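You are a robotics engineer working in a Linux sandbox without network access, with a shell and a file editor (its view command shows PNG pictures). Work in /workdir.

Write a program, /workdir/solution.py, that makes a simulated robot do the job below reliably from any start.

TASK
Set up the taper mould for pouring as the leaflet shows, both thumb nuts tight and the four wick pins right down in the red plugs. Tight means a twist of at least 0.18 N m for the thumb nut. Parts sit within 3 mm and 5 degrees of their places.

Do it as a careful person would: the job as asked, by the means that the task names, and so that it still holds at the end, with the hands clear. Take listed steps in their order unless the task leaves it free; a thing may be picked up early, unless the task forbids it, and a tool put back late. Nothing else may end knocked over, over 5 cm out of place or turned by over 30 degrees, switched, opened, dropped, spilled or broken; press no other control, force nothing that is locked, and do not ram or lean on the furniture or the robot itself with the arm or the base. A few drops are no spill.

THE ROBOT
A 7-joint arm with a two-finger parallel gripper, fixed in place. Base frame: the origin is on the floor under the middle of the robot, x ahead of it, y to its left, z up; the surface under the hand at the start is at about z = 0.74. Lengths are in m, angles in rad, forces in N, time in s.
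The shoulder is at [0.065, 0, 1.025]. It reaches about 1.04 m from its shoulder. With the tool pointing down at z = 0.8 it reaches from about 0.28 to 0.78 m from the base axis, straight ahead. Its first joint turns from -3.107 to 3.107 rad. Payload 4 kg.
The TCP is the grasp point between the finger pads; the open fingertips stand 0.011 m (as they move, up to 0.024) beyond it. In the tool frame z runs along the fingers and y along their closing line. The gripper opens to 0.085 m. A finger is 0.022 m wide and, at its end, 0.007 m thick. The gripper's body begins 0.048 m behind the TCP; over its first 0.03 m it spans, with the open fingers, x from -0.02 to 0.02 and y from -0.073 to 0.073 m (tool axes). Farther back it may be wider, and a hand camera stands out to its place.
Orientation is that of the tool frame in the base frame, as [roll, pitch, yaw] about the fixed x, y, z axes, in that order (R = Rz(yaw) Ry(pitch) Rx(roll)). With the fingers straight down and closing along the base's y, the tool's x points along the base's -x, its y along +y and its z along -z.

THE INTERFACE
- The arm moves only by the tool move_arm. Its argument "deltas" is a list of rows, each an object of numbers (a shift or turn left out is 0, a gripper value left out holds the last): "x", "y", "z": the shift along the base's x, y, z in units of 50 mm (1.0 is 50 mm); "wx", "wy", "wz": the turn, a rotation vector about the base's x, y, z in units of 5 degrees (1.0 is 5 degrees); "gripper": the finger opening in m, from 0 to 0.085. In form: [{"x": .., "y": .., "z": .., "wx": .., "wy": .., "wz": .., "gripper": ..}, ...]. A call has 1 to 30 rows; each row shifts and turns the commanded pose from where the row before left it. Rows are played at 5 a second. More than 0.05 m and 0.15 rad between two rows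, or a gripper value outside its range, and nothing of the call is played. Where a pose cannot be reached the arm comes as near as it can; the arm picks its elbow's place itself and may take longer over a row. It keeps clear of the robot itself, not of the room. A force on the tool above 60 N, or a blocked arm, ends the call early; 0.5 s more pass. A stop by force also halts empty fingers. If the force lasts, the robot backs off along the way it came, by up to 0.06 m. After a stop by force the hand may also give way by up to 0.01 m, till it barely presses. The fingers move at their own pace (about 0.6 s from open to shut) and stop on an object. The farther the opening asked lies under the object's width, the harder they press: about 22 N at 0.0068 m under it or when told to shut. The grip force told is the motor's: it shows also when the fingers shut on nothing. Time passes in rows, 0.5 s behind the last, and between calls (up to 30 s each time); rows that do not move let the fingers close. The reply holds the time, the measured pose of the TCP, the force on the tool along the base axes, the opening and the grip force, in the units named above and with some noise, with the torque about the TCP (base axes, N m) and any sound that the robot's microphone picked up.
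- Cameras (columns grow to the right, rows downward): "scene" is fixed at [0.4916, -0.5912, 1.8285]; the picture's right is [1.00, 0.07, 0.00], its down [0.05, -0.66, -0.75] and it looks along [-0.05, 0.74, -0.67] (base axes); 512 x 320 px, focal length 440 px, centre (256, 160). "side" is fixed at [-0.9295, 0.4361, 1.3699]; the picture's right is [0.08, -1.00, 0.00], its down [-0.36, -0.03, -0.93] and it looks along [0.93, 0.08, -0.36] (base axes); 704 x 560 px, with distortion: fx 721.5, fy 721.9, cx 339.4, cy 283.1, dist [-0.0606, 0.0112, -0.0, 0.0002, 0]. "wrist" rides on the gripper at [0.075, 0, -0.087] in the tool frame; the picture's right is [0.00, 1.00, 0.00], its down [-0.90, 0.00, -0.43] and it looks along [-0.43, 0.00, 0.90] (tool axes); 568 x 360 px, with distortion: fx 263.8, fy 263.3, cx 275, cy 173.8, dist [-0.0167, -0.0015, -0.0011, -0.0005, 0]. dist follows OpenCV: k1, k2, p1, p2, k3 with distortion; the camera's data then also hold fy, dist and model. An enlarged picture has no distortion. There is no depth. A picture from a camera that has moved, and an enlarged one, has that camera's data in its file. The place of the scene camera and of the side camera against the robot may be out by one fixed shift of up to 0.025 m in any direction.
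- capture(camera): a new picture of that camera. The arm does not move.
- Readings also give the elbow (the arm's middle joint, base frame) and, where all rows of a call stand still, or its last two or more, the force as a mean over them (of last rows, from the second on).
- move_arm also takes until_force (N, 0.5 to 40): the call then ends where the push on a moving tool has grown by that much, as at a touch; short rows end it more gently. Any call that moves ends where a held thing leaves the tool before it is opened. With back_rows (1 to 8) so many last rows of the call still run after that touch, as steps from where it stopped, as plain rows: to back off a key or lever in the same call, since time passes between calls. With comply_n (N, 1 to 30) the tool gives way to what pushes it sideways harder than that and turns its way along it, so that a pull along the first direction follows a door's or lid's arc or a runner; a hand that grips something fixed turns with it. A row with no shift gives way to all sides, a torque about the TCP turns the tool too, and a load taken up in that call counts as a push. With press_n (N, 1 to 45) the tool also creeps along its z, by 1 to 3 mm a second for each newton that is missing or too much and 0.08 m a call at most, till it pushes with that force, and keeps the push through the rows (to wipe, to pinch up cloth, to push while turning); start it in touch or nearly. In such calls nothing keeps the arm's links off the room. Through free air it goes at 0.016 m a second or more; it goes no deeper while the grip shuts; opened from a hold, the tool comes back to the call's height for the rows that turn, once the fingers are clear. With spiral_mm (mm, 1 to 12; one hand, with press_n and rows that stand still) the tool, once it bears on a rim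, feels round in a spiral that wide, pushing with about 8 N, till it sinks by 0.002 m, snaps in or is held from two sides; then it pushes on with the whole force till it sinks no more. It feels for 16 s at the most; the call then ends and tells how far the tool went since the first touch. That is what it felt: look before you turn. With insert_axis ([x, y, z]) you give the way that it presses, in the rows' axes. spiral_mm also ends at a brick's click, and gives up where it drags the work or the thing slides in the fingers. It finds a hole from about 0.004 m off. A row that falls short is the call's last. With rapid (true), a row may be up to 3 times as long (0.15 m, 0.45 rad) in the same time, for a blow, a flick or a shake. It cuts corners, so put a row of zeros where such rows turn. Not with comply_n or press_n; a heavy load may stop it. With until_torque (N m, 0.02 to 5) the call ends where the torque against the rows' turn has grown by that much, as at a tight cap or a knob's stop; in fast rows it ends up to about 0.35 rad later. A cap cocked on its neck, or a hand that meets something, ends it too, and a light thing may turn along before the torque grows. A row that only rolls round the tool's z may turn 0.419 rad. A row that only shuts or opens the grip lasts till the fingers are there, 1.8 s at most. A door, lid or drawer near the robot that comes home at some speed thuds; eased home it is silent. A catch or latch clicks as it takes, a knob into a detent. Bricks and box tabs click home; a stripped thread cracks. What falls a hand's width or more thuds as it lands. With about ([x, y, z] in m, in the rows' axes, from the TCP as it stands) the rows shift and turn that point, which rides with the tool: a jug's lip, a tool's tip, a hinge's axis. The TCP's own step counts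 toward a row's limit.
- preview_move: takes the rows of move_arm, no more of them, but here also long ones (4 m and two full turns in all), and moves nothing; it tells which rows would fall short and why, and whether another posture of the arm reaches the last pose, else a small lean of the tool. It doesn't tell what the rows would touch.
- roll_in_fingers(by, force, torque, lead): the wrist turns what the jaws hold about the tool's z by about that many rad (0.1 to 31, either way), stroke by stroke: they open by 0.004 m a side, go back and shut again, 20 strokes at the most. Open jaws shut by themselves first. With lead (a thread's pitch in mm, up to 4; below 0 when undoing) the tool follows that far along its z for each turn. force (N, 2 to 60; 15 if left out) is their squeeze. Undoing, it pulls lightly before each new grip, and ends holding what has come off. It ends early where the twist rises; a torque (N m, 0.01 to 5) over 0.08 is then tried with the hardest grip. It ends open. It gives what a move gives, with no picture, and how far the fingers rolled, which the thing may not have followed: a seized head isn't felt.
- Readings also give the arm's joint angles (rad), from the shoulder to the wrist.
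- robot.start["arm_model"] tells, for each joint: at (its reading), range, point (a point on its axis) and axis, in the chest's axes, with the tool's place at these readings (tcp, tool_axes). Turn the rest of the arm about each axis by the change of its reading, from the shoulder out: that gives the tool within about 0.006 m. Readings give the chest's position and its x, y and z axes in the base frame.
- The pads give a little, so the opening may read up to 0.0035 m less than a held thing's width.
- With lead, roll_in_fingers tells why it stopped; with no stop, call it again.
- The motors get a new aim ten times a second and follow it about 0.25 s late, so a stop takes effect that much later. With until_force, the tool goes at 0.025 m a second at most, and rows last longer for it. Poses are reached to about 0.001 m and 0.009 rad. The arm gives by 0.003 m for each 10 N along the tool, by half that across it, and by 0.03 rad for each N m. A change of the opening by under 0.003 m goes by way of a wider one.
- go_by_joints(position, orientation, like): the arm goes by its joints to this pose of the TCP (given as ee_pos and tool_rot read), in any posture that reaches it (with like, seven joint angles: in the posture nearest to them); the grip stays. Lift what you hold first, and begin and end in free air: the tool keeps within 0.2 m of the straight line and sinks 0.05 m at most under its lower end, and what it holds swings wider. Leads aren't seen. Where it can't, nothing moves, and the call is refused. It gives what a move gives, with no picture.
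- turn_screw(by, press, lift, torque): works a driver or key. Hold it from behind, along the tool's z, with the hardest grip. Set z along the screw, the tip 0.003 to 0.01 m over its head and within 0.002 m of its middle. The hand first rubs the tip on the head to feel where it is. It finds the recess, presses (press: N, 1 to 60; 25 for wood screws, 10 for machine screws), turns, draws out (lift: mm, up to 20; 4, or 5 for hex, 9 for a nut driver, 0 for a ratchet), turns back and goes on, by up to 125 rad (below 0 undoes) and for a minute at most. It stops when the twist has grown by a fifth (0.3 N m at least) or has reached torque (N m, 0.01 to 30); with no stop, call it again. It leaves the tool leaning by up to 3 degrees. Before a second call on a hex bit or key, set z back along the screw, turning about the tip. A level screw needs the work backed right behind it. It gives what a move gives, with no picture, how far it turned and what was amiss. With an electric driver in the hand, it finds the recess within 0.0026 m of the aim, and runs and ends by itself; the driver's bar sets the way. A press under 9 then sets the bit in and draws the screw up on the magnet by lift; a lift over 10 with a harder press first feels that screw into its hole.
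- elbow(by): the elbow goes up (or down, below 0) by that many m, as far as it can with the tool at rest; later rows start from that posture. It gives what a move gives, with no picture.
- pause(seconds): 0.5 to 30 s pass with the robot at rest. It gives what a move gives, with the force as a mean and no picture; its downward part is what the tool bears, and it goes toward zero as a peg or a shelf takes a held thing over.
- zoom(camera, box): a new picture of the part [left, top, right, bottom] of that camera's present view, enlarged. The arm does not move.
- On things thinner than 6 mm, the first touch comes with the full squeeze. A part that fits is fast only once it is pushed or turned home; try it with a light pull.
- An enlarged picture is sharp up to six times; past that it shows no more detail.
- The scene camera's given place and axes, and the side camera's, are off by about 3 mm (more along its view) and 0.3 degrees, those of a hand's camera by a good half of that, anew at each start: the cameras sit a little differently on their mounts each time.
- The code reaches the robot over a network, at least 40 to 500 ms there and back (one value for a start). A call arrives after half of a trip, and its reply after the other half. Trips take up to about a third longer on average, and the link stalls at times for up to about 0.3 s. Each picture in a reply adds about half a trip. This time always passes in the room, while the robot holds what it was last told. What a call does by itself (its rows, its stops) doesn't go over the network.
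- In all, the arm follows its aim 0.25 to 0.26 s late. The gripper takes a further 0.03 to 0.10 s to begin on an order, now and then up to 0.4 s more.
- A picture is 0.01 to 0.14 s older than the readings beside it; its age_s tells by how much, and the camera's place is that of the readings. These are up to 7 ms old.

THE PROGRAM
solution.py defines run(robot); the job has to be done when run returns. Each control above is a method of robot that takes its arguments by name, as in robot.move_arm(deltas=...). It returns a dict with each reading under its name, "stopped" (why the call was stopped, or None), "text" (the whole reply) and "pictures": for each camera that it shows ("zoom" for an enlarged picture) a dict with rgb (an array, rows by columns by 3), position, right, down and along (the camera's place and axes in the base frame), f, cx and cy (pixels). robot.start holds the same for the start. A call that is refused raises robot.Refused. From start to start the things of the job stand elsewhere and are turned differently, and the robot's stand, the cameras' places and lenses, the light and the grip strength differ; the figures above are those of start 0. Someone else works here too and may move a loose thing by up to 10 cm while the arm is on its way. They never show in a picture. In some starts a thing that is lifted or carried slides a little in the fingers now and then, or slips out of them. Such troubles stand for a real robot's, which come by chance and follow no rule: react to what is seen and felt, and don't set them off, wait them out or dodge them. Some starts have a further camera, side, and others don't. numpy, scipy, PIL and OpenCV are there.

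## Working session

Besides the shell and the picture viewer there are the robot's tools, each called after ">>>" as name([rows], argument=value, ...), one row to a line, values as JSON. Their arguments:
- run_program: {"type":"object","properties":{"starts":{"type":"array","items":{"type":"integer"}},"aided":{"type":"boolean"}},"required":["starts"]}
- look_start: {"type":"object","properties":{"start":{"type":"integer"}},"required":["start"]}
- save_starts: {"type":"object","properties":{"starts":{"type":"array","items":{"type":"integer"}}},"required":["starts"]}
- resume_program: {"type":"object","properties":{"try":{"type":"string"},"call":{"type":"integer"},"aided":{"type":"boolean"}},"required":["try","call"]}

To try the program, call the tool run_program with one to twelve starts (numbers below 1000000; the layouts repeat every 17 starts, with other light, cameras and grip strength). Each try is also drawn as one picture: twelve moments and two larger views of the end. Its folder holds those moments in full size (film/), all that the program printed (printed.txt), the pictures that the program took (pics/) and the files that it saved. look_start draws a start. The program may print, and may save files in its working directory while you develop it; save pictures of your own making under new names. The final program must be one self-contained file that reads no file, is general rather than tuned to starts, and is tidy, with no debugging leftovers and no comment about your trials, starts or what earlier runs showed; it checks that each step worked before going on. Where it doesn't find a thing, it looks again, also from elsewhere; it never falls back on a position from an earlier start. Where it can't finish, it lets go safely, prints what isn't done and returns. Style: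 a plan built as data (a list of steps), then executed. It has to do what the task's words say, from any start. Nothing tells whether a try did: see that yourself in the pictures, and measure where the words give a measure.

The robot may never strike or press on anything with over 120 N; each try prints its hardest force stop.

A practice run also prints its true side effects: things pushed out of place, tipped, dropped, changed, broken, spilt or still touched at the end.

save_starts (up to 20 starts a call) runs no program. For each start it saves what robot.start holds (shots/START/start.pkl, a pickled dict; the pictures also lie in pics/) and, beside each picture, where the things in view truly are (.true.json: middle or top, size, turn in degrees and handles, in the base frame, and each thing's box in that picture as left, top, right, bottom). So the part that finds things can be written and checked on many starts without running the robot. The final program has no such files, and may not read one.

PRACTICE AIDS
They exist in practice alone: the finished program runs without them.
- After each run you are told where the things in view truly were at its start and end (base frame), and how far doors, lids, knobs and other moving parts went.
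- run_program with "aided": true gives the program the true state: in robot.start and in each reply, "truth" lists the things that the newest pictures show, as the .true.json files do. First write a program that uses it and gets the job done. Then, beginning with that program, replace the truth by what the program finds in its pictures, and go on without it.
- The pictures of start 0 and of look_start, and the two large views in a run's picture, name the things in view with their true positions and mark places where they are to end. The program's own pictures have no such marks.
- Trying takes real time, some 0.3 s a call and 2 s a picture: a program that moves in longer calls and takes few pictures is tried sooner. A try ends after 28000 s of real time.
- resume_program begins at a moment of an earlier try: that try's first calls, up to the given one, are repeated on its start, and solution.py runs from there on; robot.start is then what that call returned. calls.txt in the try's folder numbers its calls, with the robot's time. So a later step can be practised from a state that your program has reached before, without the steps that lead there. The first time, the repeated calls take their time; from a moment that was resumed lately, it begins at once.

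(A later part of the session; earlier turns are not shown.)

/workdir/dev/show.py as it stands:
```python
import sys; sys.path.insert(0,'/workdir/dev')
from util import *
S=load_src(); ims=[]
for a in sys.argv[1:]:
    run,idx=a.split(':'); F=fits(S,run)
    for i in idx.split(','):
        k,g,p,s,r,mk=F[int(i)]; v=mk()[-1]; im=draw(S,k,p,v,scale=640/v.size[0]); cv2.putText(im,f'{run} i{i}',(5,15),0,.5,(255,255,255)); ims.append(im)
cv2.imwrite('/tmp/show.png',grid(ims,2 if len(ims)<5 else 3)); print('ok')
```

```bash
cd /workdir; grep -n -E '^(>|!!)|stock' runs/016_start57/trace.txt | cut -c1-260 | head -120; cat runs/016_start57/printed.txt
```

```text
1:> begin
27:   stock [] leaflet True [('head', 1, 2), ('guide', 4, 3), ('plug', 2, 0), ('plug', 2, 0), ('plug', 2, 0), ('plug', 2, 0), ('nut', 2, 0), ('nut', 78, 1), ('tube', 3, 1), ('tube', 3, 1), ('tube', 4, 0), ('tube', 4, 1), ('pin', 3, 1), ('pin', 4, 0), ('pin', 3
28:> search
29:> choose ('plug', -23)
30:> take ('plug', [511.0, 460.0, 745.0], 0)
40:> approach ('plug', -23)
43:> follow_base
45:> look_in_hand
48:> set_in ('plug', -23)
49:> look_in_hand
54:> let_go
57:> check_seat ('plug', -23)
59:> choose ('plug', 23)
60:> take ('plug', [525.0, 52.0, 746.0], 0)
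70:> approach ('plug', 23)
72:> follow_base
74:> look_in_hand
77:> set_in ('plug', 23)
78:> look_in_hand
84:> let_go
87:> check_seat ('plug', 23)
89:> choose ('plug', -69)
90:> take ('plug', [338.0, 278.0, 746.0], 0)
102:> approach ('plug', -69)
104:> follow_base
106:> look_in_hand
109:> set_in ('plug', -69)
110:> look_in_hand
115:> let_go
118:> check_seat ('plug', -69)
120:> choose ('plug', 69)
121:> take ('plug', [582.0, 129.0, 745.0], 0)
133:> approach ('plug', 69)
135:> follow_base
137:> look_in_hand
140:> set_in ('plug', 69)
141:> look_in_hand
146:> let_go
149:> check_seat ('plug', 69)
151:> choose ('tube', -23)
152:> take ('tube', [437.0, 91.0, 782.0], 1)
162:> approach ('tube', -23)
164:> follow_base
166:> look_in_hand
169:> set_in ('tube', -23)
170:> look_in_hand
177:> let_go
180:> check_seat ('tube', -23)
182:> choose ('tube', 23)
183:> take ('tube', [478.0, 332.0, 783.0], 1)
195:!! Setback the tube is not in the fingers
196:> recover
198:> search
204:   stock [] leaflet True [('head', 1, 2), ('guide', 4, 3), ('nut', 2, 0), ('nut', 78, 1), ('tube', 3, 1), ('tube', 4, 0), ('pin', 3, 1), ('pin', 4, 0), ('pin', 3, 1), ('pin', 3, 1), ('tube', 3, 1)]
205:> choose ('tube', 23)
206:> take ('tube', [346.0, 400.0, 783.0], 1)
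216:> approach ('tube', 23)
218:> follow_base
220:> look_in_hand
223:> set_in ('tube', 23)
224:> look_in_hand
228:> let_go
231:> check_seat ('tube', 23)
233:> choose ('tube', -69)
234:> take ('tube', [478.0, 332.0, 782.0], 1)
247:> approach ('tube', -69)
249:> follow_base
251:> look_in_hand
254:> set_in ('tube', -69)
255:> look_in_hand
261:> let_go
264:> check_seat ('tube', -69)
266:> choose ('tube', 69)
267:> stage ('tube', 69) ('tube', [764.0, 304.0, 782.0], 0)
268:> clearings ('tube', [764.0, 304.0, 782.0], 0)
269:> take ('tube', [764.0, 304.0, 782.0], 0)
279:!! Setback the tube is not in the fingers
280:> recover
282:> search
288:   stock [] leaflet True [('head', 1, 2), ('guide', 4, 3), ('nut', 2, 0), ('nut', 78, 1), ('pin', 3, 1), ('pin', 4, 0), ('pin', 3, 1), ('pin', 3, 1), ('tube', 3, 0)]
289:> choose ('tube', 69)
290:> stage ('tube', 69) ('tube', [760.0, 304.0, 783.0], 0)
291:> clearings ('tube', [760.0, 304.0, 783.0], 0)
292:> take ('tube', [760.0, 304.0, 783.0], 0)
303:> set_down
305:!! Setback the tube is not in the fingers
306:> recover
308:> search
314:   stock [] leaflet True [('head', 1, 2), ('guide', 4, 3), ('nut', 2, 0), ('nut', 78, 1), ('pin', 3, 1), ('pin', 4, 0), ('pin', 3, 1), ('pin', 3, 1), ('tube', 2, 91)]
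315:> choose ('tube', 69)
316:> stage ('tube', 69) ('tube', [752.0, 372.0, 752.0], 91)
317:> clearings ('tube', [752.0, 372.0, 752.0], 91)
318:> stage ('tube', 69) ('tube', [752.0, 372.0, 752.0], 91)
319:> clearings ('tube', [752.0, 372.0, 752.0], 91)
320:> stage ('tube', 69) ('tube', [752.0, 372.0, 752.0], 91)
321:> clearings ('tube', [752.0, 372.0, 752.0], 91)
tube 2 on its plug: the tube is not in the fingers
tube 4 on its plug: the tube is not in the fingers
tube 4 on its plug: the tube is not in the fingers
Stopping: no tube can be gripped
Not done: tube 4 on its plug
Not done: pouring head on the tubes
Not done: pin guide on the head
Not done: thumb nut 1 on its stud
Not done: thumb nut 1 tight
Not done: thumb nut 2 on its stud
Not done: thumb nut 2 tight
Not done: wick pin 1 down in its plug
Not done: wick pin 2 down in its plug
Not done: wick pin 3 down in its plug
Not done: wick pin 4 down in its plug
calls 277 real 902 cpu 92
```

```bash
cd /workdir; ls runs/016_start57 runs/016_start57/film; ls runs/; ls shots | head -50; ls pics
```

```text
runs/016_start57:
calls.txt
film
film.png
fits.pkl
pics
printed.txt
solution.py
trace.txt

runs/016_start57/film:
00_0s.png
01_18s.png
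02_41s.png
03_72s.png
04_96s.png
05_154s.png
06_204s.png
07_247s.png
08_318s.png
09_374s.png
10_470s.png
11_550s.png
002_start0
003_start0
004_start10
006_start10
007_start10
008_start10
009_start0
009_start1
009_start15
009_start19
009_start24
009_start28
009_start31
009_start5
010_start1
010_start10
011_start10
012_start51
012_start52
012_start53
012_start54
012_start55
012_start56
012_start57
012_start58
012_start59
013_start51
013_start55
013_start56
013_start66
014_start57
014_start61
015_start57
016_start57
016_start61
016_start68
016_start69
0
1
10
1000
1001
1002
1003
11
12
13
14
15
16
17
18
2
22
3
32
34
35
39
4
49
5
6
7
8
9
```

```bash
cd /workdir; sed -n '182,204p;266,321p' runs/016_start57/trace.txt | cut -c1-240
```

```text
> choose ('tube', 23)
> take ('tube', [478.0, 332.0, 783.0], 1)
   #161 t365 move[16]  p [ 477.3  330.9  937.6] F [ 0.6 -0.6  0.3] w43.9 j3 -1.1 j7 -0.4 
     fit tube pics [163] q0.94 d [-0.8 -0.4  1.4] rot [-0.9  0.9 -0.0] foot0.0 err [ 0.3 -0.4 -1.0] i40
     fit tube pics [163] q0.92 d [ 0.2  0.3  0.0] rot [-0.0  0.0 -0.0] foot0.0 err [ 0.5 -0.1 -1.0] i41
   #164 t369 move[5] {'until_force': 6} p [ 478.0  331.4  875.7] F [ 0.2 -0.2  0.4] w43.9 j3 -1.0 j7 -0.5 
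     fit tube pics [163, 165] q0.94 d [-0.3 -0.5 -0.3] rot [-0.5  0.3  0.0] foot-0.3 err [ 0.2 -0.6 -1.3] i42
     fit tube pics [163, 165] q0.92 d [ 0.4  0.5 -0.0] rot [-0.0 -0.0 -0.0] foot-0.0 err [ 0.6 -0.1 -1.0] i43
   #166 t372 move[6] {'until_force': 6} p [ 478.0  332.7  828.9] F [ 0.3  0.5  0.4] w43.9 j3 -1.0 j7 -0.5 
   #167 t373 move[2] {'until_force': 6} p [ 478.1  332.8  829.1] F [ 0.4  0.5 -0.7] w43.9 j3 -1.0 j7 -0.5 
   #168 t374 move[2] {'until_force': 6} p [ 477.5  332.1  829.3] F [ 0.9  0.2  1.1] w43.9 j3 -1.0 j7 -0.5 
   #169 t376 move[2]  p [ 477.5  332.1  829.3] F [ 0.5  0.3  0.6] w25.7 j3 -1.0 j7 -0.5 
   #170 t377 move[4]  p [ 477.7  331.3  868.6] F [-0.3  0.5  0.1] w0.0 j3 -1.0 j7 -0.5 
!! Setback the tube is not in the fingers
> recover
   #171 t378 move[5]  p [ 477.6  331.3  868.9] F [-0.5  0.1  0.2] w0.0 j3 -1.0 j7 -0.5 stopped in row 1: the held thing left the tool; the commanded pose is now the measured one
> search
   #172 t384 move[25]  p [  226.6   474.3  1139.7] F [-0.6  0.2 -0.1] w85.3 j3 -0.8 j7 -2.0 
   #175 t386 move[8]  p [  329.4   426.1  1139.1] F [-0.5  0.6 -0.2] w85.3 j3 -0.7 j7 -2.0 
   #178 t389 move[8]  p [  417.9   354.4  1140.0] F [ 0.4  0.4 -0.5] w85.3 j3 -0.6 j7 -2.0 
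   #181 t392 move[8]  p [  487.0   264.2  1139.3] F [-0.8 -0.7  0.2] w85.3 j3 -0.6 j7 -2.0 
   #184 t395 move[8]  p [  536.2   161.2  1140.4] F [ 0.0 -0.6 -0.6] w85.3 j3 -0.6 j7 -1.9 
   stock [] leaflet True [('head', 1, 2), ('guide', 4, 3), ('nut', 2, 0), ('nut', 78, 1), ('tube', 3, 1), ('tube', 4, 0), ('pin', 3, 1), ('pin', 4, 0), ('pin', 3, 1), ('pin', 3, 1), ('tube', 3, 1)]
> choose ('tube', 69)
> stage ('tube', 69) ('tube', [764.0, 304.0, 782.0], 0)
> clearings ('tube', [764.0, 304.0, 782.0], 0)
> take ('tube', [764.0, 304.0, 782.0], 0)
   #228 t479 move[20]  p [ 759.4  300.0  940.1] F [ 0.6  0.7 -0.8] w43.6 j3 -0.9 j7 -0.1 
     fit tube pics [230] q0.98 d [ 0.2 -0.9  3.3] rot [ 0.1 -0.3  0.0] foot1.0 err [ 0.5  0.2 -0.0] i60
     fit tube pics [230] q0.98 d [-0.2 -0.1  0.0] rot [-0.0 -0.0 -0.0] foot0.0 err [ 0.3  0.1 -1.0] i61
   #231 t483 move[5] {'until_force': 6} p [ 758.5  299.2  877.1] F [-0.1  0.2 -0.7] w43.6 j3 -0.9 j7 -0.1 
     fit tube pics [230, 232] q0.97 d [-0.1  0.2  0.9] rot [-0.0  0.2  0.0] foot0.9 err [ 0.2  0.3 -0.1] i62
     fit tube pics [230, 232] q0.96 d [-0.1 -0.1  0.0] rot [ 0.0  0.0 -0.0] foot0.0 err [ 0.1  0.2 -1.0] i63
   #233 t487 move[6] {'until_force': 6} p [ 758.3  299.9  827.5] F [-0.2 -0.4  0.3] w43.6 j3 -0.9 j7 -0.2 
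   #234 t488 move[2]  p [ 758.4  299.9  827.8] F [ 0.1  0.2  0.0] w25.2 j3 -0.9 j7 -0.2 
   #235 t490 move[4]  p [ 758.5  300.8  867.3] F [-0.3 -0.2  0.0] w0.0 j3 -0.9 j7 -0.2 
!! Setback the tube is not in the fingers
> recover
   #236 t491 move[5]  p [ 758.5  300.6  867.0] F [-0.2  0.5 -0.6] w0.0 j3 -0.9 j7 -0.2 stopped in row 1: the held thing left the tool; the commanded pose is now the measured one
> search
   #237 t496 move[23]  p [  561.4    32.1  1139.6] F [-0.4 -1.1  0.8] w84.8 j3 -0.6 j7 -1.9 
   #240 t499 move[8]  p [  542.6   144.0  1139.0] F [ 0.0  1.2 -0.4] w84.8 j3 -0.6 j7 -2.0 
   #243 t502 move[8]  p [  495.7   248.2  1140.1] F [ 0.3  0.1  0.1] w84.8 j3 -0.7 j7 -2.0 
   #246 t504 move[8]  p [  429.9   339.8  1139.3] F [-0.5  0.4 -0.3] w84.8 j3 -0.7 j7 -2.0 
   #249 t507 move[8]  p [  345.7   414.6  1138.6] F [ 0.3  0.9 -0.8] w84.8 j3 -0.8 j7 -2.0 
   stock [] leaflet True [('head', 1, 2), ('guide', 4, 3), ('nut', 2, 0), ('nut', 78, 1), ('pin', 3, 1), ('pin', 4, 0), ('pin', 3, 1), ('pin', 3, 1), ('tube', 3, 0)]
> choose ('tube', 69)
> stage ('tube', 69) ('tube', [760.0, 304.0, 783.0], 0)
> clearings ('tube', [760.0, 304.0, 783.0], 0)
> take ('tube', [760.0, 304.0, 783.0], 0)
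   #252 t516 move[24]  p [ 754.9  301.0  925.3] F [ 0.5  0.1 -0.6] w44.4 j3 -0.9 j7 -0.1 
     fit tube pics [254] q0.97 d [ 0.8 -0.7  2.1] rot [ 0.1 -0.3 -0.0] foot0.9 err [-0.4  0.0 -0.1] i64
     fit tube pics [254] q0.97 d [-0.1 -0.1  0.0] rot [-0.0 -0.0 -0.0] foot0.0 err [-0.5 -0.1 -1.0] i65
   #255 t520 move[4] {'until_force': 6} p [ 755.3  300.2  878.4] F [-0.1 -0.6  0.1] w44.4 j3 -1.0 j7 -0.2 
     fit tube pics [254, 256] q0.96 d [ 0.1  0.1  0.6] rot [-0.0 -0.0  0.0] foot0.6 err [-0.4  0.0 -0.4] i66
     fit tube pics [254, 256] q0.96 d [-0.2 -0.1  0.0] rot [-0.0 -0.0 -0.0] foot0.0 err [-0.5 -0.1 -1.0] i67
   #257 t523 move[7] {'until_force': 6} p [ 755.8  298.9  828.3] F [-0.2  0.2  0.2] w44.4 j3 -0.9 j7 -0.2 
   #258 t524 move[2] {'until_force': 6} p [ 755.0  299.3  828.7] F [ 0.8 -0.1  0.2] w44.4 j3 -0.9 j7 -0.2 
   #259 t526 move[2]  p [ 755.1  299.4  828.9] F [-0.3 -0.7 -0.2] w25.2 j3 -0.9 j7 -0.2 
   #260 t527 move[4]  p [ 755.3  300.2  868.6] F [-0.1  0.1 -1.4] w25.2 j3 -0.9 j7 -0.2 
> set_down
   #261 t531 move[21]  p [  598.3   383.2  1011.1] F [-1.8  0.7  0.7] w0.0 j3 -1.1 j7 -0.4 stopped in row 14: the held thing left the tool; the commanded pose is now the measured one heard: thud
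!! Setback the tube is not in the fingers
> recover
   #262 t532 move[5]  p [  600.0   381.2  1060.8] F [ 0.1  0.3  0.0] w0.0 j3 -1.0 j7 -0.3 
> search
   #263 t538 move[22]  p [  543.9   136.2  1139.0] F [-0.4 -0.6  0.6] w84.6 j3 -0.6 j7 -2.0 
   #266 t541 move[8]  p [  501.3   243.5  1137.8] F [-0.8 -0.3 -0.1] w84.6 j3 -0.7 j7 -2.0 
   #269 t544 move[8]  p [  436.0   335.3  1138.6] F [ 0.2 -0.6  0.1] w84.6 j3 -0.7 j7 -2.0 
   #272 t546 move[8]  p [  349.8   409.9  1139.6] F [-0.5  0.4  0.0] w84.6 j3 -0.8 j7 -2.0 
   #275 t549 move[8]  p [  249.6   465.1  1139.2] F [ 0.0  0.2 -0.4] w84.6 j3 -0.8 j7 -2.0 
   stock [] leaflet True [('head', 1, 2), ('guide', 4, 3), ('nut', 2, 0), ('nut', 78, 1), ('pin', 3, 1), ('pin', 4, 0), ('pin', 3, 1), ('pin', 3, 1), ('tube', 2, 91)]
> choose ('tube', 69)
> stage ('tube', 69) ('tube', [752.0, 372.0, 752.0], 91)
> clearings ('tube', [752.0, 372.0, 752.0], 91)
> stage ('tube', 69) ('tube', [752.0, 372.0, 752.0], 91)
> clearings ('tube', [752.0, 372.0, 752.0], 91)
> stage ('tube', 69) ('tube', [752.0, 372.0, 752.0], 91)
> clearings ('tube', [752.0, 372.0, 752.0], 91)
```

View /workdir/runs/016_start57/film.png

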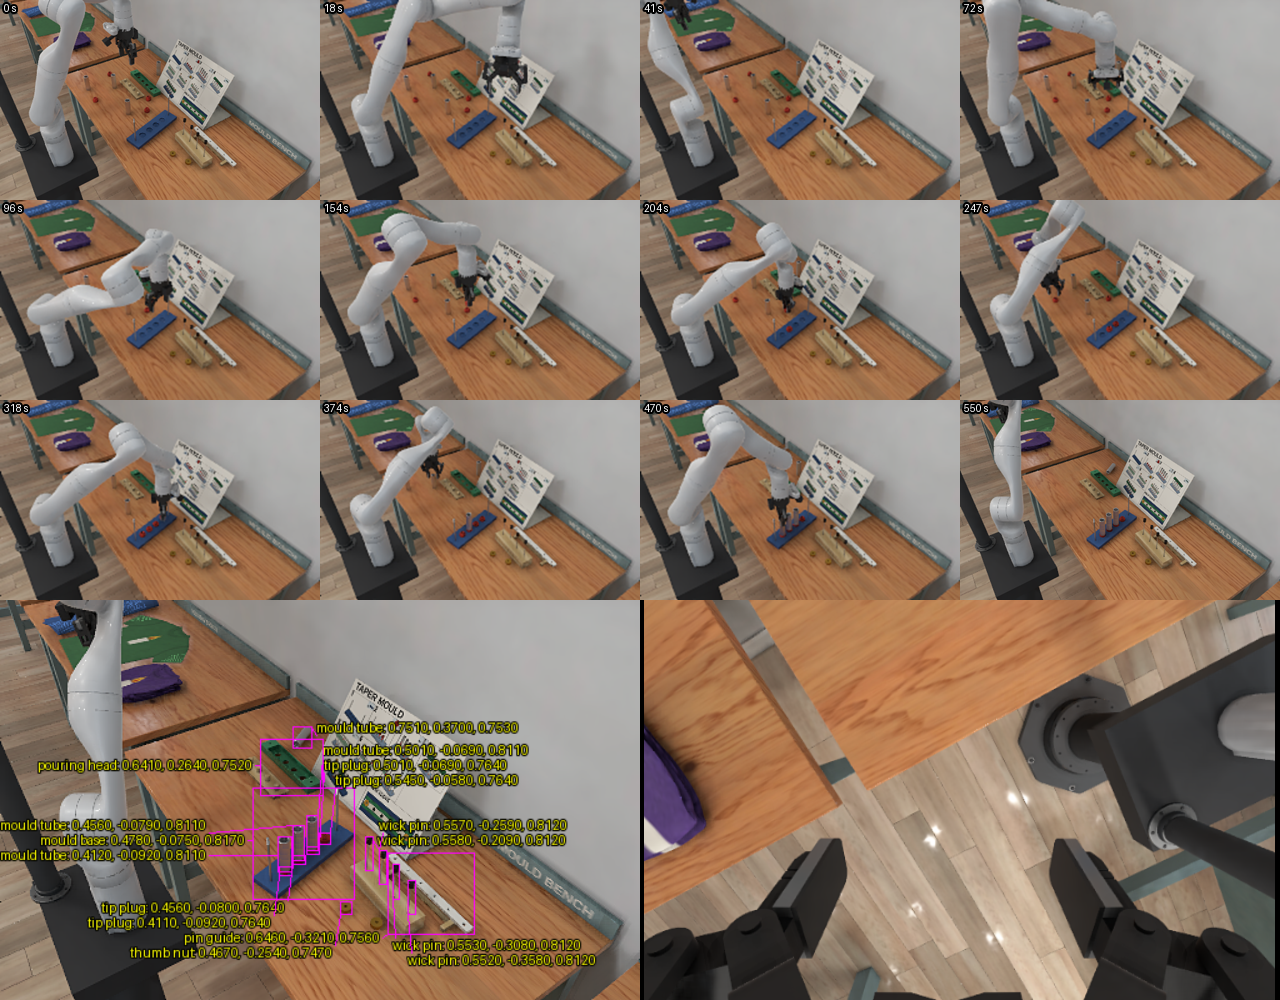

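```bash
cd /workdir; for s in 61 68 69; do echo == $s; grep -n -B3 -A3 '^!!' runs/016_start$s/trace.txt | cut -c1-220; done
```

```text
== 61
35-     fit plug pics [59, 61] q0.48 d [-0.1 -0.1  0.0] rot [-0.0  0.0 -0.0] foot-0.5 err [-22.8  64.3  -1.3] i3
36-   #62 t144 move[5] {'until_force': 6} p [ 472.2  348.0  770.5] F [-0.1 -0.1  0.7] w47.3 j3 -1.0 j7 -0.6 
37-   #63 t146 move[2]  p [ 472.4  348.0  770.8] F [-0.4  0.4  0.3] w0.1 j3 -1.0 j7 -0.6 
38:!! Setback the plug is not in the fingers
39-> recover
40-   #64 t148 move[5]  p [ 472.3  348.2  821.3] F [ 0.4 -0.5  0.9] w0.1 j3 -1.1 j7 -0.6 
41-> search
--
443-   #391 t948 move[9]  p [    1.6   450.7  1138.4] F [ 0.9  0.6 -0.1] w24.1 j3 -0.8 j7 -2.1 
444-   #394 t952 move[9]  p [-101.1  424.9 1139.4] F [ 0.7  0.2  0.3] w24.1 j3 -0.9 j7 -2.1 
445-   #397 t955 move[9]  p [-194.9  375.3 1139.4] F [-0.1 -0.3 -0.7] w24.1 j3 -1.3 j7 -2.3 
446:!! Unfinished the base is not to be seen
== 68
75-   #91 t214 move[4]  p [ 128.8  549.4  811.9] F [ 0.5 -0.3  0.4] w28.8 j3 -0.9 j7 -0.7 
76-> approach ('plug', 23)
77-   #92 t218 move[21]  p [ 295.4  459.2  946.2] F [ 0.2 -1.0 -0.2] w0.0 j3 -1.0 j7 -0.5 stopped in row 15: the held thing left the tool; the commanded pose is now the measured one heard: thud
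78:!! Setback the plug is not in the fingers
79-> recover
80-   #93 t220 move[5]  p [ 292.6  460.0  997.2] F [-0.3  0.0  0.3] w0.0 j3 -1.0 j7 -0.4 
81-> search
--
306-   #264 t552 move[4]  p [  13.4  493.7  868.6] F [-0.4  0.5 -0.1] w25.5 j3 -1.0 j7 -0.4 
307-> approach ('tube', 69)
308-   #265 t556 move[24]  p [  280.8   463.9  1000.2] F [ 0.4  0.0 -0.4] w0.1 j3 -0.9 j7 -0.4 stopped in row 17: the held thing left the tool; the commanded pose is now the measured one heard: thud
309:!! Setback the tube is not in the fingers
310-> recover
311-   #266 t558 move[5]  p [  279.5   465.7  1052.3] F [-0.5  0.4  0.5] w0.1 j3 -0.9 j7 -0.4 
312-> search
--
366-   #313 t654 move[20]  p [  102.7   538.3  1010.0] F [ 0.1  0.0 -3.4] w48.1 j3 -1.2 j7 0.2 
367-> look_in_hand
368-     fit head pics [314] q0.16 d [-3.7  0.0  1.6] rot [ 0.6  0.8  0.3] foot238.2 err [-9.2 19.0 58.2] i76
369:!! Setback the head has shifted in the fingers
370-   cpu stage 9
371-> recover
372-   #315 t656 move[5]  p [  102.2   538.1  1058.5] F [ 0.6  0.0 -4.2] w48.1 j3 -1.2 j7 0.2 
--
376-   #316 t665 move[7]  p [  100.2   538.3  1009.2] F [ 0.1  0.6 -4.9] w48.1 j3 -1.2 j7 0.2 
377-> look_in_hand
378-     fit head pics [317] q0.18 d [-2.9 -0.3 -0.4] rot [ 0.2  1.7 -0.1] foot239.9 err [-9.7 18.8 59.9] i77
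379:!! Setback the head has shifted in the fingers
== 69
517-   #491 t1334 move[9]  p [ 477.0 -177.9 1140.1] F [ 0.1  0.3 -0.1] w25.4 j3 -0.6 j7 -2.0 
518-   #494 t1338 move[9]  p [ 424.0 -270.9 1139.0] F [ 1.0  0.8 -1.1] w25.4 j3 -0.5 j7 -2.0 
519-   #497 t1343 move[9]  p [ 351.3 -347.3 1139.3] F [ 0.4  0.1  0.2] w25.4 j3 -0.4 j7 -1.9 
520:!! Unfinished the base is not to be seen
```

```bash
cd /workdir; awk '/choose \(.head/{f=1} f' runs/016_start69/trace.txt | cut -c1-230 | head -130
```

```text
> choose ('head', 0)
> stage ('head', 0) ('head', [770.0, 486.0, 742.0], 1)
> clearings ('head', [770.0, 486.0, 742.0], 1)
> take ('head', [770.0, 486.0, 742.0], 1)
   #332 t770 move[22]  p [ 712.0  584.7  939.2] F [-0.1  0.2 -0.1] w53.4 j3 -0.8 j7 -0.8 
     fit head pics [334] q0.99 d [-2.3  0.8  0.8] rot [-0.2 -0.0 -0.4] foot0.0 err [ 0.2  0.8 -1.0] i74
     fit head pics [334] q0.98 d [-0.2  0.0 -0.0] rot [ 0.0  0.0 -0.0] foot-0.0 err [ 0.1  0.8 -1.0] i75
   #335 t778 move[8] {'until_force': 6} p [ 709.5  584.7  810.4] F [ 0.4 -0.2  0.6] w53.4 j3 -0.7 j7 -0.9 
     fit head pics [334, 336] q0.91 d [-0.0 -0.2 -0.3] rot [ 0.2 -0.2 -0.0] foot-0.3 err [ 0.0  0.6 -1.3] i76
     fit head pics [334, 336] q0.91 d [-0.1  0.0 -0.0] rot [ 0.0  0.0 -0.0] foot-0.0 err [-0.0  0.7 -1.0] i77
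   #337 t782 move[6] {'until_force': 6} p [ 709.4  585.7  772.5] F [-0.6 -0.1  2.2] w54.0 j3 -0.6 j7 -1.0 
   #338 t783 move[2] {'until_force': 6} p [ 709.1  585.7  772.2] F [-2.8  1.1  4.7] w54.0 j3 -0.6 j7 -1.0 
   #339 t784 move[2] {'until_force': 6} p [ 709.8  585.4  772.2] F [-2.9 -1.3  4.9] w54.0 j3 -0.6 j7 -1.0 
   #340 t786 move[2] {'until_force': 6} p [ 709.6  585.3  772.1] F [-2.2 -2.0  5.5] w54.0 j3 -0.6 j7 -1.0 
   #341 t787 move[2] {'until_force': 6} p [ 709.9  584.9  772.2] F [-1.5 -0.8  6.4] w54.0 j3 -0.6 j7 -1.0 
   #342 t789 move[2] {'until_force': 6} p [ 709.9  585.0  772.1] F [-1.4 -0.3  7.8] w54.5 j3 -0.6 j7 -1.0 
   #343 t790 move[2]  p [ 710.2  586.6  774.7] F [-1.6  0.1  8.9] w36.1 j3 -0.6 j7 -1.0 
   #344 t792 move[4]  p [ 709.6  583.6  805.1] F [ 0.0  0.2 -3.1] w36.1 j3 -0.6 j7 -1.0 
> set_down
   #345 t797 move[20]  p [ 469.3  607.5  973.5] F [-0.3  0.3 -3.5] w36.1 j3 -0.5 j7 -1.6 
> look_in_hand
     fit head pics [346] q0.78 d [ 1.8 -1.3  3.8] rot [ 0.3  0.8  0.3] foot198.6 err [ 0.1 -0.2 -1.4] i78
   #347 t806 move[11] {'until_force': 6} p [ 466.6  603.7  783.3] F [-1.1 -0.1 -3.1] w36.1 j3 -0.5 j7 -1.9 
   #348 t809 move[7] {'until_force': 4} p [ 466.7  603.9  774.8] F [-0.3 -0.1 -2.0] w36.1 j3 -0.5 j7 -1.9 stopped in row 7: the force on the tool changed by as much as was asked; the commanded pose now lies on the ro
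> let_go
   #349 t810 move[2]  p [ 466.9  603.9  775.0] F [ 0.9  0.4  0.0] w44.5 j3 -0.5 j7 -1.9 
   #350 t812 move[5]  p [ 467.5  602.7  820.1] F [ 0.0 -0.2 -0.3] w44.5 j3 -0.5 j7 -1.9 
   cpu stage 8
> choose ('head', 0)
> take ('head', [460.0, 489.0, 743.0], 0)
   #351 t818 move[22]  p [ 460.4  489.3  935.7] F [ 0.3 -0.1 -0.1] w66.5 j3 -1.0 j7 0.1 
     fit head pics [353] q0.99 d [ 0.2  0.1  0.3] rot [ 0.4 -0.7  0.0] foot0.0 err [ 0.2  0.4 -1.0] i79
     fit head pics [353] q0.99 d [-0.1  0.1 -0.0] rot [ 0.0 -0.0  0.0] foot-0.0 err [ 0.2  0.4 -1.0] i80
   #354 t826 move[8] {'until_force': 6} p [ 460.0  489.0  805.1] F [ 0.5  0.9 -0.7] w66.5 j3 -1.0 j7 0.1 
     fit head pics [353, 355] q0.97 d [ 0.5 -0.2  0.5] rot [ 0.2 -0.8  0.0] foot0.5 err [ 0.5  0.3 -0.5] i81
     fit head pics [353, 355] q0.97 d [-0.2 -0.0  0.0] rot [ 0.0 -0.0  0.0] foot0.0 err [ 0.4  0.3 -1.0] i82
   #356 t830 move[5] {'until_force': 6} p [ 460.5  489.5  765.4] F [-0.6  0.8  0.0] w66.5 j3 -1.0 j7 0.0 
   #357 t831 move[2]  p [ 460.5  489.5  765.7] F [-0.2  0.3  0.5] w48.1 j3 -1.0 j7 0.0 
   #358 t833 move[4]  p [ 460.2  488.6  805.3] F [-0.2 -0.4 -3.2] w48.1 j3 -1.0 j7 0.0 
> approach ('head', 0)
   #359 t840 move[30]  p [506.0 -65.4 941.2] F [ 0.2 -0.5 -3.3] w48.1 j3 -1.0 j7 -0.3 
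   #360 t842 move[4]  p [495.6 -83.1 941.3] F [-0.3 -0.6 -4.0] w48.1 j3 -1.0 j7 -0.3 
> follow_base
     fit base pics [361] q0.82 d [ 0.9 -0.2  0.0] rot [ 0.0 -0.0  0.0] foot0.0 err [ 1.6 -0.6  0.1] i83
> look_in_hand
     fit head pics [362] q0.83 d [-0.1 -0.2 -0.6] rot [ 0.2  0.1  0.4] foot176.2 err [ 0.3  0.1 -0.8] i84
   #363 t846 move[9]  p [ 495.6   16.1  940.6] F [ 0.4  1.1 -2.7] w48.1 j3 -1.0 j7 -0.5 
   #364 t848 move[2] {'until_force': 6} p [ 496.2   15.9  926.8] F [ 0.4  0.4 -3.3] w48.1 j3 -1.0 j7 -0.5 
> set_in ('head', 0)
> look_in_hand
     fit head pics [365] q0.86 d [-0.1 -0.0 -0.6] rot [ 0.1 -0.2  0.0] foot162.3 err [-0.3  0.1  0.3] i85
   #366 t850 move[2] {'until_force': 6} p [ 496.7   15.0  921.6] F [ 0.1  0.2 -3.7] w48.1 j3 -1.0 j7 -0.6 
   #367 t851 move[2] {'until_force': 6} p [ 496.8   15.1  921.8] F [-0.3  0.3 -3.1] w48.1 j3 -1.0 j7 -0.6 
   #368 t852 move[2] {'until_force': 6} p [ 495.8   14.5  921.8] F [ 0.1 -0.7 -3.1] w48.1 j3 -1.0 j7 -0.6 
   #369 t854 move[2] {'until_force': 6} p [ 496.4   15.8  921.8] F [ 0.2  0.1 -3.5] w48.1 j3 -1.0 j7 -0.6 
   #370 t859 move[22] {'until_force': 5} p [ 496.2   15.8  876.0] F [-1.1  0.1 -2.5] w48.1 j3 -0.9 j7 -0.6 stopped in row 22: the force on the tool changed by as much as was asked; the commanded pose now lies on the r
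> let_go
   #371 t861 move[2]  p [ 496.3   15.8  876.1] F [ 0.4 -0.4  0.4] w55.8 j3 -0.9 j7 -0.6 
   #372 t863 move[5]  p [ 496.4   15.7  921.1] F [ 0.9  0.0 -0.6] w56.3 j3 -0.9 j7 -0.6 
> check_seat ('head', 0)
     fit head pics [373] q0.94 d [ 0.2  0.1  0.4] rot [-0.2 -0.3  0.0] foot110.4 err [-0.1 -0.1 -0.6] i86
> choose ('guide', 0)
> take ('guide', [693.0, -192.0, 755.0], 4)
   #374 t868 move[17]  p [ 690.0 -192.6  934.9] F [ 0.6 -0.1  0.6] w38.2 j3 -0.5 j7 -1.4 
     fit guide pics [376] q1.00 d [ 0.4  0.9 -0.7] rot [-0.1  1.3 -0.1] foot11.7 err [ 0.0  0.7 -1.3] i87
     fit guide pics [376] q1.00 d [-0.1 -0.0 -0.1] rot [-0.0 -0.0  0.0] foot11.6 err [-0.1  0.7 -1.4] i88
   #377 t876 move[8] {'until_force': 6} p [ 693.4 -191.2  806.7] F [ 0.0  0.6 -0.1] w38.2 j3 -0.4 j7 -1.4 
     fit guide pics [376, 378] q0.99 d [ 0.3 -0.1  0.4] rot [ 0.1 -0.3  0.0] foot12.0 err [ 0.2  0.6 -1.0] i89
     fit guide pics [376, 378] q0.99 d [-0.0 -0.0  0.1] rot [ 0.0 -0.0  0.0] foot12.0 err [ 0.2  0.6 -1.0] i90
   #379 t879 move[4] {'until_force': 6} p [ 694.0 -191.8  776.6] F [ 0.7  0.3 -0.1] w37.3 j3 -0.5 j7 -1.5 
   #380 t880 move[2] {'until_force': 6} p [ 692.9 -191.6  777.6] F [ 0.1  0.4 -0.3] w37.7 j3 -0.5 j7 -1.4 
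   #381 t882 move[2]  p [ 693.0 -191.3  777.2] F [-0.2 -0.3  0.1] w19.9 j3 -0.5 j7 -1.4 
   #382 t884 move[4]  p [ 693.0 -190.9  816.3] F [ 0.0 -0.2 -0.7] w19.9 j3 -0.5 j7 -1.4 
> approach ('guide', 0)
   #383 t889 move[21]  p [494.7 -83.7 941.2] F [-0.5 -0.8 -1.2] w19.9 j3 -1.0 j7 -0.3 
> follow_base
     fit head pics [384] q0.93 d [ 0.6  0.4  0.0] rot [ 0.0 -0.0  0.1] foot110.0 err [ 0.4  0.1 -1.0] i91
> look_in_hand
     fit guide pics [385] q0.93 d [ 0.5 -0.2 -0.8] rot [-0.1  0.1  0.1] foot176.8 err [ 0.3  0.6 -0.2] i92
   #386 t893 move[9]  p [ 494.3   15.0  940.6] F [ 1.0  0.0 -1.2] w19.9 j3 -1.0 j7 -0.5 
   #387 t895 move[2] {'until_force': 6} p [ 495.5   16.2  925.7] F [ 0.2 -0.3 -0.3] w19.9 j3 -0.9 j7 -0.5 
> set_in ('guide', 0)
> look_in_hand
     fit guide pics [388] q0.95 d [-0.2  0.3 -0.3] rot [ 0.0 -0.2  0.0] foot161.6 err [-0.1  0.4 -0.4] i93
   #389 t897 move[2] {'until_force': 6} p [ 495.4   15.0  921.3] F [-0.4 -0.7 -0.9] w19.9 j3 -0.9 j7 -0.5 
   #390 t898 move[2] {'until_force': 6} p [ 495.4   14.8  921.3] F [ 0.3 -0.4 -0.7] w19.9 j3 -0.9 j7 -0.5 
   #391 t900 move[2] {'until_force': 6} p [ 494.9   15.8  921.0] F [ 0.3  0.3 -0.3] w19.9 j3 -0.9 j7 -0.5 
   #392 t901 move[2] {'until_force': 6} p [ 495.5   15.0  921.3] F [ 0.8  0.2 -1.7] w19.9 j3 -0.9 j7 -0.5 
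   #393 t902 move[2] {'until_force': 6} p [ 495.1   16.0  921.1] F [-0.4  0.7 -0.4] w19.9 j3 -0.9 j7 -0.5 
   #394 t906 move[12] {'until_force': 5} p [ 495.0   16.3  899.0] F [ 0.1 -0.5 -0.5] w19.9 j3 -0.9 j7 -0.6 stopped in row 11: the force on the tool changed by as much as was asked; the commanded pose now lies on the r
> let_go
   #395 t907 move[2]  p [ 495.0   16.2  899.0] F [ 0.8  0.0  0.6] w28.3 j3 -0.9 j7 -0.6 
   #396 t909 move[5]  p [ 494.6   16.6  944.3] F [-1.0  0.3  0.0] w28.3 j3 -0.9 j7 -0.5 
> check_seat ('guide', 0)
     fit guide pics [397] q0.99 d [-0.3  1.1  0.7] rot [-0.1 -0.3  0.0] foot134.7 err [ 0.5  0.8 -0.3] i94
> choose ('nut', -115)
> take ('nut', [451.0, -117.0, 747.0], 0)
   #398 t913 move[9]  p [ 452.4 -116.9  938.1] F [-0.6  0.2  0.4] w43.4 j3 -0.9 j7 -0.4 
     fit nut pics [400] q0.94 d [ 0.9 -0.6  5.2] rot [-1.1  0.4  0.0] foot4.5 err [ 1.3  0.1  3.5] i95
     fit nut pics [400] q0.97 d [ 0.2  0.1  0.6] rot [ 0.0  0.0 -0.0] foot5.1 err [ 1.5  0.2  4.1] i96
   #401 t921 move[8] {'until_force': 6} p [ 452.2 -117.4  804.2] F [ 0.1 -0.5 -0.3] w43.4 j3 -0.7 j7 -0.6 
     fit nut pics [400, 402] q0.95 d [-0.8  0.2 -3.6] rot [ 0.5 -0.5 -0.0] foot1.5 err [ 0.7  0.5  0.5] i97
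     fit nut pics [400, 402] q0.86 d [-0.7  0.1  0.0] rot [-0.0  0.0  0.0] foot0.0 err [ 0.0  0.6 -1.0] i98
   #403 t925 move[5] {'until_force': 6} p [ 451.2 -117.4  766.6] F [ 0.3  0.0 -0.4] w43.4 j3 -0.6 j7 -0.7 
   #404 t927 move[2]  p [ 451.1 -117.4  766.6] F [-0.8 -0.2  0.8] w23.8 j3 -0.6 j7 -0.7 
   #405 t928 move[4]  p [ 451.3 -117.8  807.4] F [-0.6 -0.2 -0.5] w23.8 j3 -0.7 j7 -0.6 
> approach ('nut', -115)
   #406 t932 move[15]  p [ 380.8   15.3  941.4] F [-0.8  0.3 -0.9] w23.8 j3 -1.1 j7 -0.5 
> follow_base
     fit head pics [407] q1.00 d [-0.7 -0.2  0.0] rot [ 0.0  0.0  0.0] foot110.0 err [-0.9 -0.5 -1.0] i99
> look_in_hand
     fit nut pics [408] q0.78 d [ 0.8 -0.3 -1.6] rot [-0.4 -0.3 -0.0] foot176.4 err [ 1.4  0.6  0.4] i100
   #409 t936 move[2] {'until_force': 6} p [ 379.6   16.2  926.5] F [-0.2  0.6 -0.4] w23.8 j3 -1.1 j7 -0.5 
> set_in ('nut', -115)
> look_in_hand
     fit nut pics [410] q0.82 d [ 0.3 -0.0 -0.1] rot [-0.4 -0.2 -0.0] foot161.7 err [ 1.6  0.6  0.7] i101
   #411 t938 move[2] {'until_force': 6} p [ 379.9   15.9  921.9] F [ 1.0  0.3 -0.8] w23.8 j3 -1.1 j7 -0.5 
   #412 t940 move[7] {'until_force': 5} p [ 380.7   15.8  914.5] F [ 0.7 -0.4  0.1] w23.8 j3 -1.0 j7 -0.5 stopped in row 5: the force on the tool changed by as much as was asked; the commanded pose now lies on the ro
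   #413 t957 move[5] {'press_n': 12, 'spiral_mm': 2.5} p [ 380.8   15.7  913.5] F [-8.5  6.1  6.5] w23.8 j3 -1.0 j7 -0.5  the tool went since the first touch: [0.0002, -0.0001, -0.0011]
> let_go
   #414 t959 move[2]  p [ 380.8   15.7  913.6] F [ 0.3  0.8 -0.8] w33.3 j3 -1.0 j7 -0.5 
   #415 t961 move[5]  p [ 384.1   12.4  955.6] F [ 0.3 -1.3 -0.7] w33.3 j3 -1.0 j7 -0.3 
> check_seat ('nut', -115)
     fit nut pics [416] q0.95 d [ 1.0 -0.0  2.5] rot [ 1.1 -0.4 -0.0] foot150.0 err [ 1.8  0.6  1.0] i102
   #417 t964 move[6]  p [ 381.5   16.7  948.2] F [-0.1 -0.3  0.9] w37.7 j3 -1.0 j7 -0.4 
   #418 t966 move[5] {'until_force': 6} p [ 380.3   17.4  918.4] F [ 0.1  0.2 -0.1] w37.7 j3 -1.0 j7 -0.5 
   #419 t968 move[2] {'until_force': 6} p [ 381.2   16.5  918.6] F [-0.5  0.3 -0.1] w37.7 j3 -1.0 j7 -0.5 
   #420 t969 move[2] {'until_force': 6} p [ 380.3   16.0  918.7] F [ 0.4 -0.4 -0.3] w37.7 j3 -1.0 j7 -0.5 
   #421 t971 move[2] {'until_force': 6} p [ 380.2   16.1  918.8] F [ 0.0 -0.1  0.5] w37.7 j3 -1.0 j7 -0.5 
   #422 t972 move[2] {'until_force': 6} p [ 381.0   16.7  917.8] F [ 0.0  0.1  0.3] w37.7 j3 -1.0 j7 -0.5 
```

```bash
cd /workdir; sed -n '/#422/,$p' runs/016_start69/trace.txt | cut -c1-260 | head -60; sed -n 28,50p runs/016_start61/trace.txt | cut -c1-220
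```

```text
   #422 t972 move[2] {'until_force': 6} p [ 381.0   16.7  917.8] F [ 0.0  0.1  0.3] w37.7 j3 -1.0 j7 -0.5 
   #423 t1034 roll[0] {'by': 31, 'force': 15, 'torque': 0.27, 'lead': 1} p [ 380.6   16.2  915.5] F [-0.4 -0.5  0.9] w37.7 j3 0.3 j7 -2.6  fingers rolled: 15.184
   #424 t1104 roll[0] {'by': 31, 'force': 15, 'torque': 0.27, 'lead': 1} p [ 380.4   16.4  912.3] F [-0.2 -0.7 -0.8] w37.7 j3 0.4 j7 -2.7  fingers rolled: 15.882
   #425 t1184 roll[0] {'by': 31, 'force': 15, 'torque': 0.27, 'lead': 1} p [ 380.1   15.6  910.4] F [ 0.0  0.4 -0.4] w37.0 j3 0.2 j7 -1.2  fingers rolled: 14.12
   #426 t1188 move[11] {'until_force': 6} p [ 380.7   16.9  910.2] F [-0.7  0.2 -0.3] w37.0 j3 -0.0 j7 -0.1 
   #427 t1221 roll[0] {'by': 31, 'force': 15, 'torque': 0.27, 'lead': 1} p [ 380.2   16.2  911.6] F [ 0.4 -0.2 -1.0] w39.9 j3 1.2 j7 -1.2 the twist at the wrist rose to the torque asked for fingers rolled: 4.416
   #428 t1222 move[5]  p [ 380.3   16.3  956.6] F [ 1.0 -0.5 -0.1] w39.9 j3 1.3 j7 -1.3 
> check_seat ('nut', -115)
     fit nut pics [429] q0.98 d [-0.2 -0.9  0.6] rot [ 1.0  0.1  0.0] foot142.6 err [ 0.6 -0.3  1.6] i103
   #430 t1226 move[8]  p [  380.7    15.7  1056.7] F [-0.5  0.9  0.5] w39.9 j3 1.5 j7 -1.6 
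   #431 t1231 go_b[0]  p [  380.6    15.2  1056.5] F [ 0.4  0.0  0.8] w39.9 j3 0.1 j7 -1.2 
> choose ('nut', 115)
> take ('nut', [527.0, -140.0, 748.0], 0)
   #432 t1236 move[15]  p [ 526.8 -140.2  937.5] F [-0.3 -1.1  0.1] w43.6 j3 0.3 j7 -1.9 
     fit nut pics [434] q0.97 d [-0.9 -0.7  4.7] rot [ 0.1 -0.2 -0.0] foot4.5 err [ 146.0 -157.1 -136.5] i104
     fit nut pics [434] q0.97 d [-0.1 -0.1  0.5] rot [ 0.0  0.0 -0.0] foot5.1 err [ 145.9 -157.2 -135.9] i105
   #435 t1244 move[8] {'until_force': 6} p [ 526.3 -140.2  805.3] F [-0.2  0.2 -1.0] w43.4 j3 0.2 j7 -1.9 
     fit nut pics [434, 436] q0.90 d [ 0.8  0.5 -3.9] rot [-1.3 -0.5 -0.1] foot1.2 err [ 146.7 -156.8 -139.8] i106
     fit nut pics [434, 436] q0.87 d [ 0.3  0.4  0.0] rot [ 0.0 -0.0 -0.0] foot0.0 err [ 147.0 -156.3 -141.0] i107
   #437 t1247 move[5] {'until_force': 6} p [ 526.5 -140.0  766.1] F [ 1.3 -0.1  0.2] w43.7 j3 0.2 j7 -1.8 
   #438 t1249 move[2]  p [ 526.8 -140.4  766.6] F [ 0.3 -0.2  0.4] w25.4 j3 0.2 j7 -1.8 
   #439 t1251 move[4]  p [ 527.8 -140.1  806.8] F [-0.3 -1.1 -0.4] w25.4 j3 0.3 j7 -1.9 
> approach ('nut', 115)
   #440 t1257 move[28]  p [ 610.4   15.4  941.7] F [ 0.0 -0.3 -0.6] w25.4 j3 -0.3 j7 -0.2 
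> follow_base
     fit head pics [441] q0.28 d [ 1.8  1.2  0.0] rot [-0.0 -0.0 -0.6] foot110.0 err [ 2.5  0.9 -6.0] i108
   #442 t1263 move[21]  p [ 539.2 -152.9 1139.9] F [-0.1 -0.3 -0.3] w25.4 j3 0.2 j7 -1.7 
   #445 t1267 move[9]  p [ 561.6  -40.0 1139.0] F [-0.2  0.0  0.8] w25.4 j3 0.2 j7 -1.7 
   #448 t1271 move[9]  p [  557.4    73.7  1139.8] F [-0.3 -0.7 -0.8] w25.4 j3 0.1 j7 -1.7 
   #451 t1275 move[9]  p [  527.8   182.2  1138.8] F [ 0.6  0.1 -0.1] w25.4 j3 0.0 j7 -1.8 
   #454 t1279 move[9]  p [  475.4   283.7  1139.5] F [-1.2  0.2 -0.5] w25.4 j3 -0.1 j7 -1.8 
   #457 t1288 move[30]  p [-194.6  374.2 1139.7] F [-0.1  0.3 -0.5] w25.4 j3 -1.3 j7 -2.3 
   #458 t1290 move[3]  p [-194.3  374.3 1139.8] F [-0.9  0.3  0.5] w25.4 j3 -1.3 j7 -2.3 
   #461 t1294 move[9]  p [-101.5  423.9 1139.9] F [-0.6  0.1 -0.3] w25.4 j3 -1.1 j7 -2.2 
   #464 t1298 move[9]  p [    2.9   449.6  1139.9] F [ 0.1  0.1 -0.6] w25.4 j3 -1.1 j7 -2.2 
   #467 t1302 move[9]  p [  107.9   450.8  1139.4] F [ 0.4  0.4 -0.4] w25.4 j3 -1.0 j7 -2.1 
   #470 t1306 move[9]  p [  210.0   427.3  1139.8] F [ 0.4  0.4  0.2] w25.4 j3 -1.0 j7 -2.1 
   #473 t1310 move[9]  p [  304.5   382.0  1138.9] F [ 0.1 -1.1 -0.4] w25.4 j3 -1.0 j7 -2.1 
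   #476 t1314 move[9]  p [  387.2   315.1  1139.9] F [ 0.2 -0.7 -0.7] w25.4 j3 -0.9 j7 -2.1 
   #479 t1318 move[9]  p [  451.4   229.4  1139.5] F [ 0.3 -0.6 -0.9] w25.4 j3 -0.9 j7 -2.1 
   #482 t1322 move[9]  p [  493.3   132.9  1138.6] F [ 0.4 -0.2  0.3] w25.4 j3 -0.8 j7 -2.1 
   #485 t1326 move[9]  p [  512.2    27.0  1139.5] F [-0.5 -0.3 -0.5] w25.4 j3 -0.7 j7 -2.0 
   #488 t1330 move[9]  p [ 506.8  -76.9 1140.3] F [-0.1 -0.8 -0.2] w25.4 j3 -0.7 j7 -2.0 
   #491 t1334 move[9]  p [ 477.0 -177.9 1140.1] F [ 0.1  0.3 -0.1] w25.4 j3 -0.6 j7 -2.0 
   #494 t1338 move[9]  p [ 424.0 -270.9 1139.0] F [ 1.0  0.8 -1.1] w25.4 j3 -0.5 j7 -2.0 
   #497 t1343 move[9]  p [ 351.3 -347.3 1139.3] F [ 0.4  0.1  0.2] w25.4 j3 -0.4 j7 -1.9 
!! Unfinished the base is not to be seen
> choose ('plug', -23)
> take ('plug', [473.0, 347.0, 746.0], 0)
   #57 t134 move[30]  p [ 473.6  347.9  923.5] F [ 0.3  0.4 -0.7] w47.3 j3 -1.1 j7 -0.5 
     fit plug pics [59] q0.97 d [-0.9  0.1  0.0] rot [-0.1 -0.1  0.0] foot-0.1 err [-0.7 -0.7 -1.0] i0
     fit plug pics [59] q0.97 d [-0.1 -0.1  0.0] rot [-0.0  0.0 -0.0] foot-0.5 err [-0.8 -0.7 -1.3] i1
   #60 t141 move[7] {'until_force': 6} p [ 472.4  346.6  809.2] F [-0.4  0.3 -0.7] w47.3 j3 -1.1 j7 -0.6 
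     fit plug pics [59, 61] q0.48 d [ 0.1  0.1  0.4] rot [-0.1  0.1  0.0] foot-0.1 err [-22.7  64.3  -1.0] i2
     fit plug pics [59, 61] q0.48 d [-0.1 -0.1  0.0] rot [-0.0  0.0 -0.0] foot-0.5 err [-22.8  64.3  -1.3] i3
   #62 t144 move[5] {'until_force': 6} p [ 472.2  348.0  770.5] F [-0.1 -0.1  0.7] w47.3 j3 -1.0 j7 -0.6 
   #63 t146 move[2]  p [ 472.4  348.0  770.8] F [-0.4  0.4  0.3] w0.1 j3 -1.0 j7 -0.6 
!! Setback the plug is not in the fingers
> recover
   #64 t148 move[5]  p [ 472.3  348.2  821.3] F [ 0.4 -0.5  0.9] w0.1 j3 -1.1 j7 -0.6 
> search
   #65 t154 move[26]  p [  211.9   479.9  1139.4] F [-0.6 -0.5  0.4] w85.3 j3 -0.8 j7 -2.0 
   #68 t156 move[8]  p [  315.3   432.7  1139.5] F [-0.2 -0.4 -0.9] w85.3 j3 -0.8 j7 -2.0 
   #71 t160 move[8]  p [  407.3   364.5  1139.4] F [-0.1  0.8  1.1] w85.3 j3 -0.7 j7 -2.0 
   #74 t163 move[8]  p [  478.8   276.7  1138.4] F [-0.6  1.3  0.6] w85.3 j3 -0.7 j7 -2.0 
   #77 t166 move[8]  p [  531.3   175.8  1139.7] F [ 0.4  0.6  0.0] w85.3 j3 -0.7 j7 -2.0 
   stock [] leaflet True [('head', 2, 1), ('guide', 2, 4), ('plug', 1, 0), ('plug', 1, 1), ('plug', 1, 1), ('nut', 2, 0), ('nut', 73, 0), ('tube', 2, 0), ('tube', 3, 0), ('tube', 2, 0), ('tube', 3, 0), ('pin', 4, 1), ('p
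> choose ('plug', -23)
> take ('plug', [420.0, 392.0, 746.0], 0)
   #80 t180 move[22]  p [ 420.8  393.1  925.1] F [-0.3 -0.2 -0.9] w47.1 j3 -1.1 j7 -0.6 
```

```bash
cd /workdir; python3 dev/show.py 016_start61:1,3 016_start68:76 016_start69:98,101,102
```

```text
ok
```

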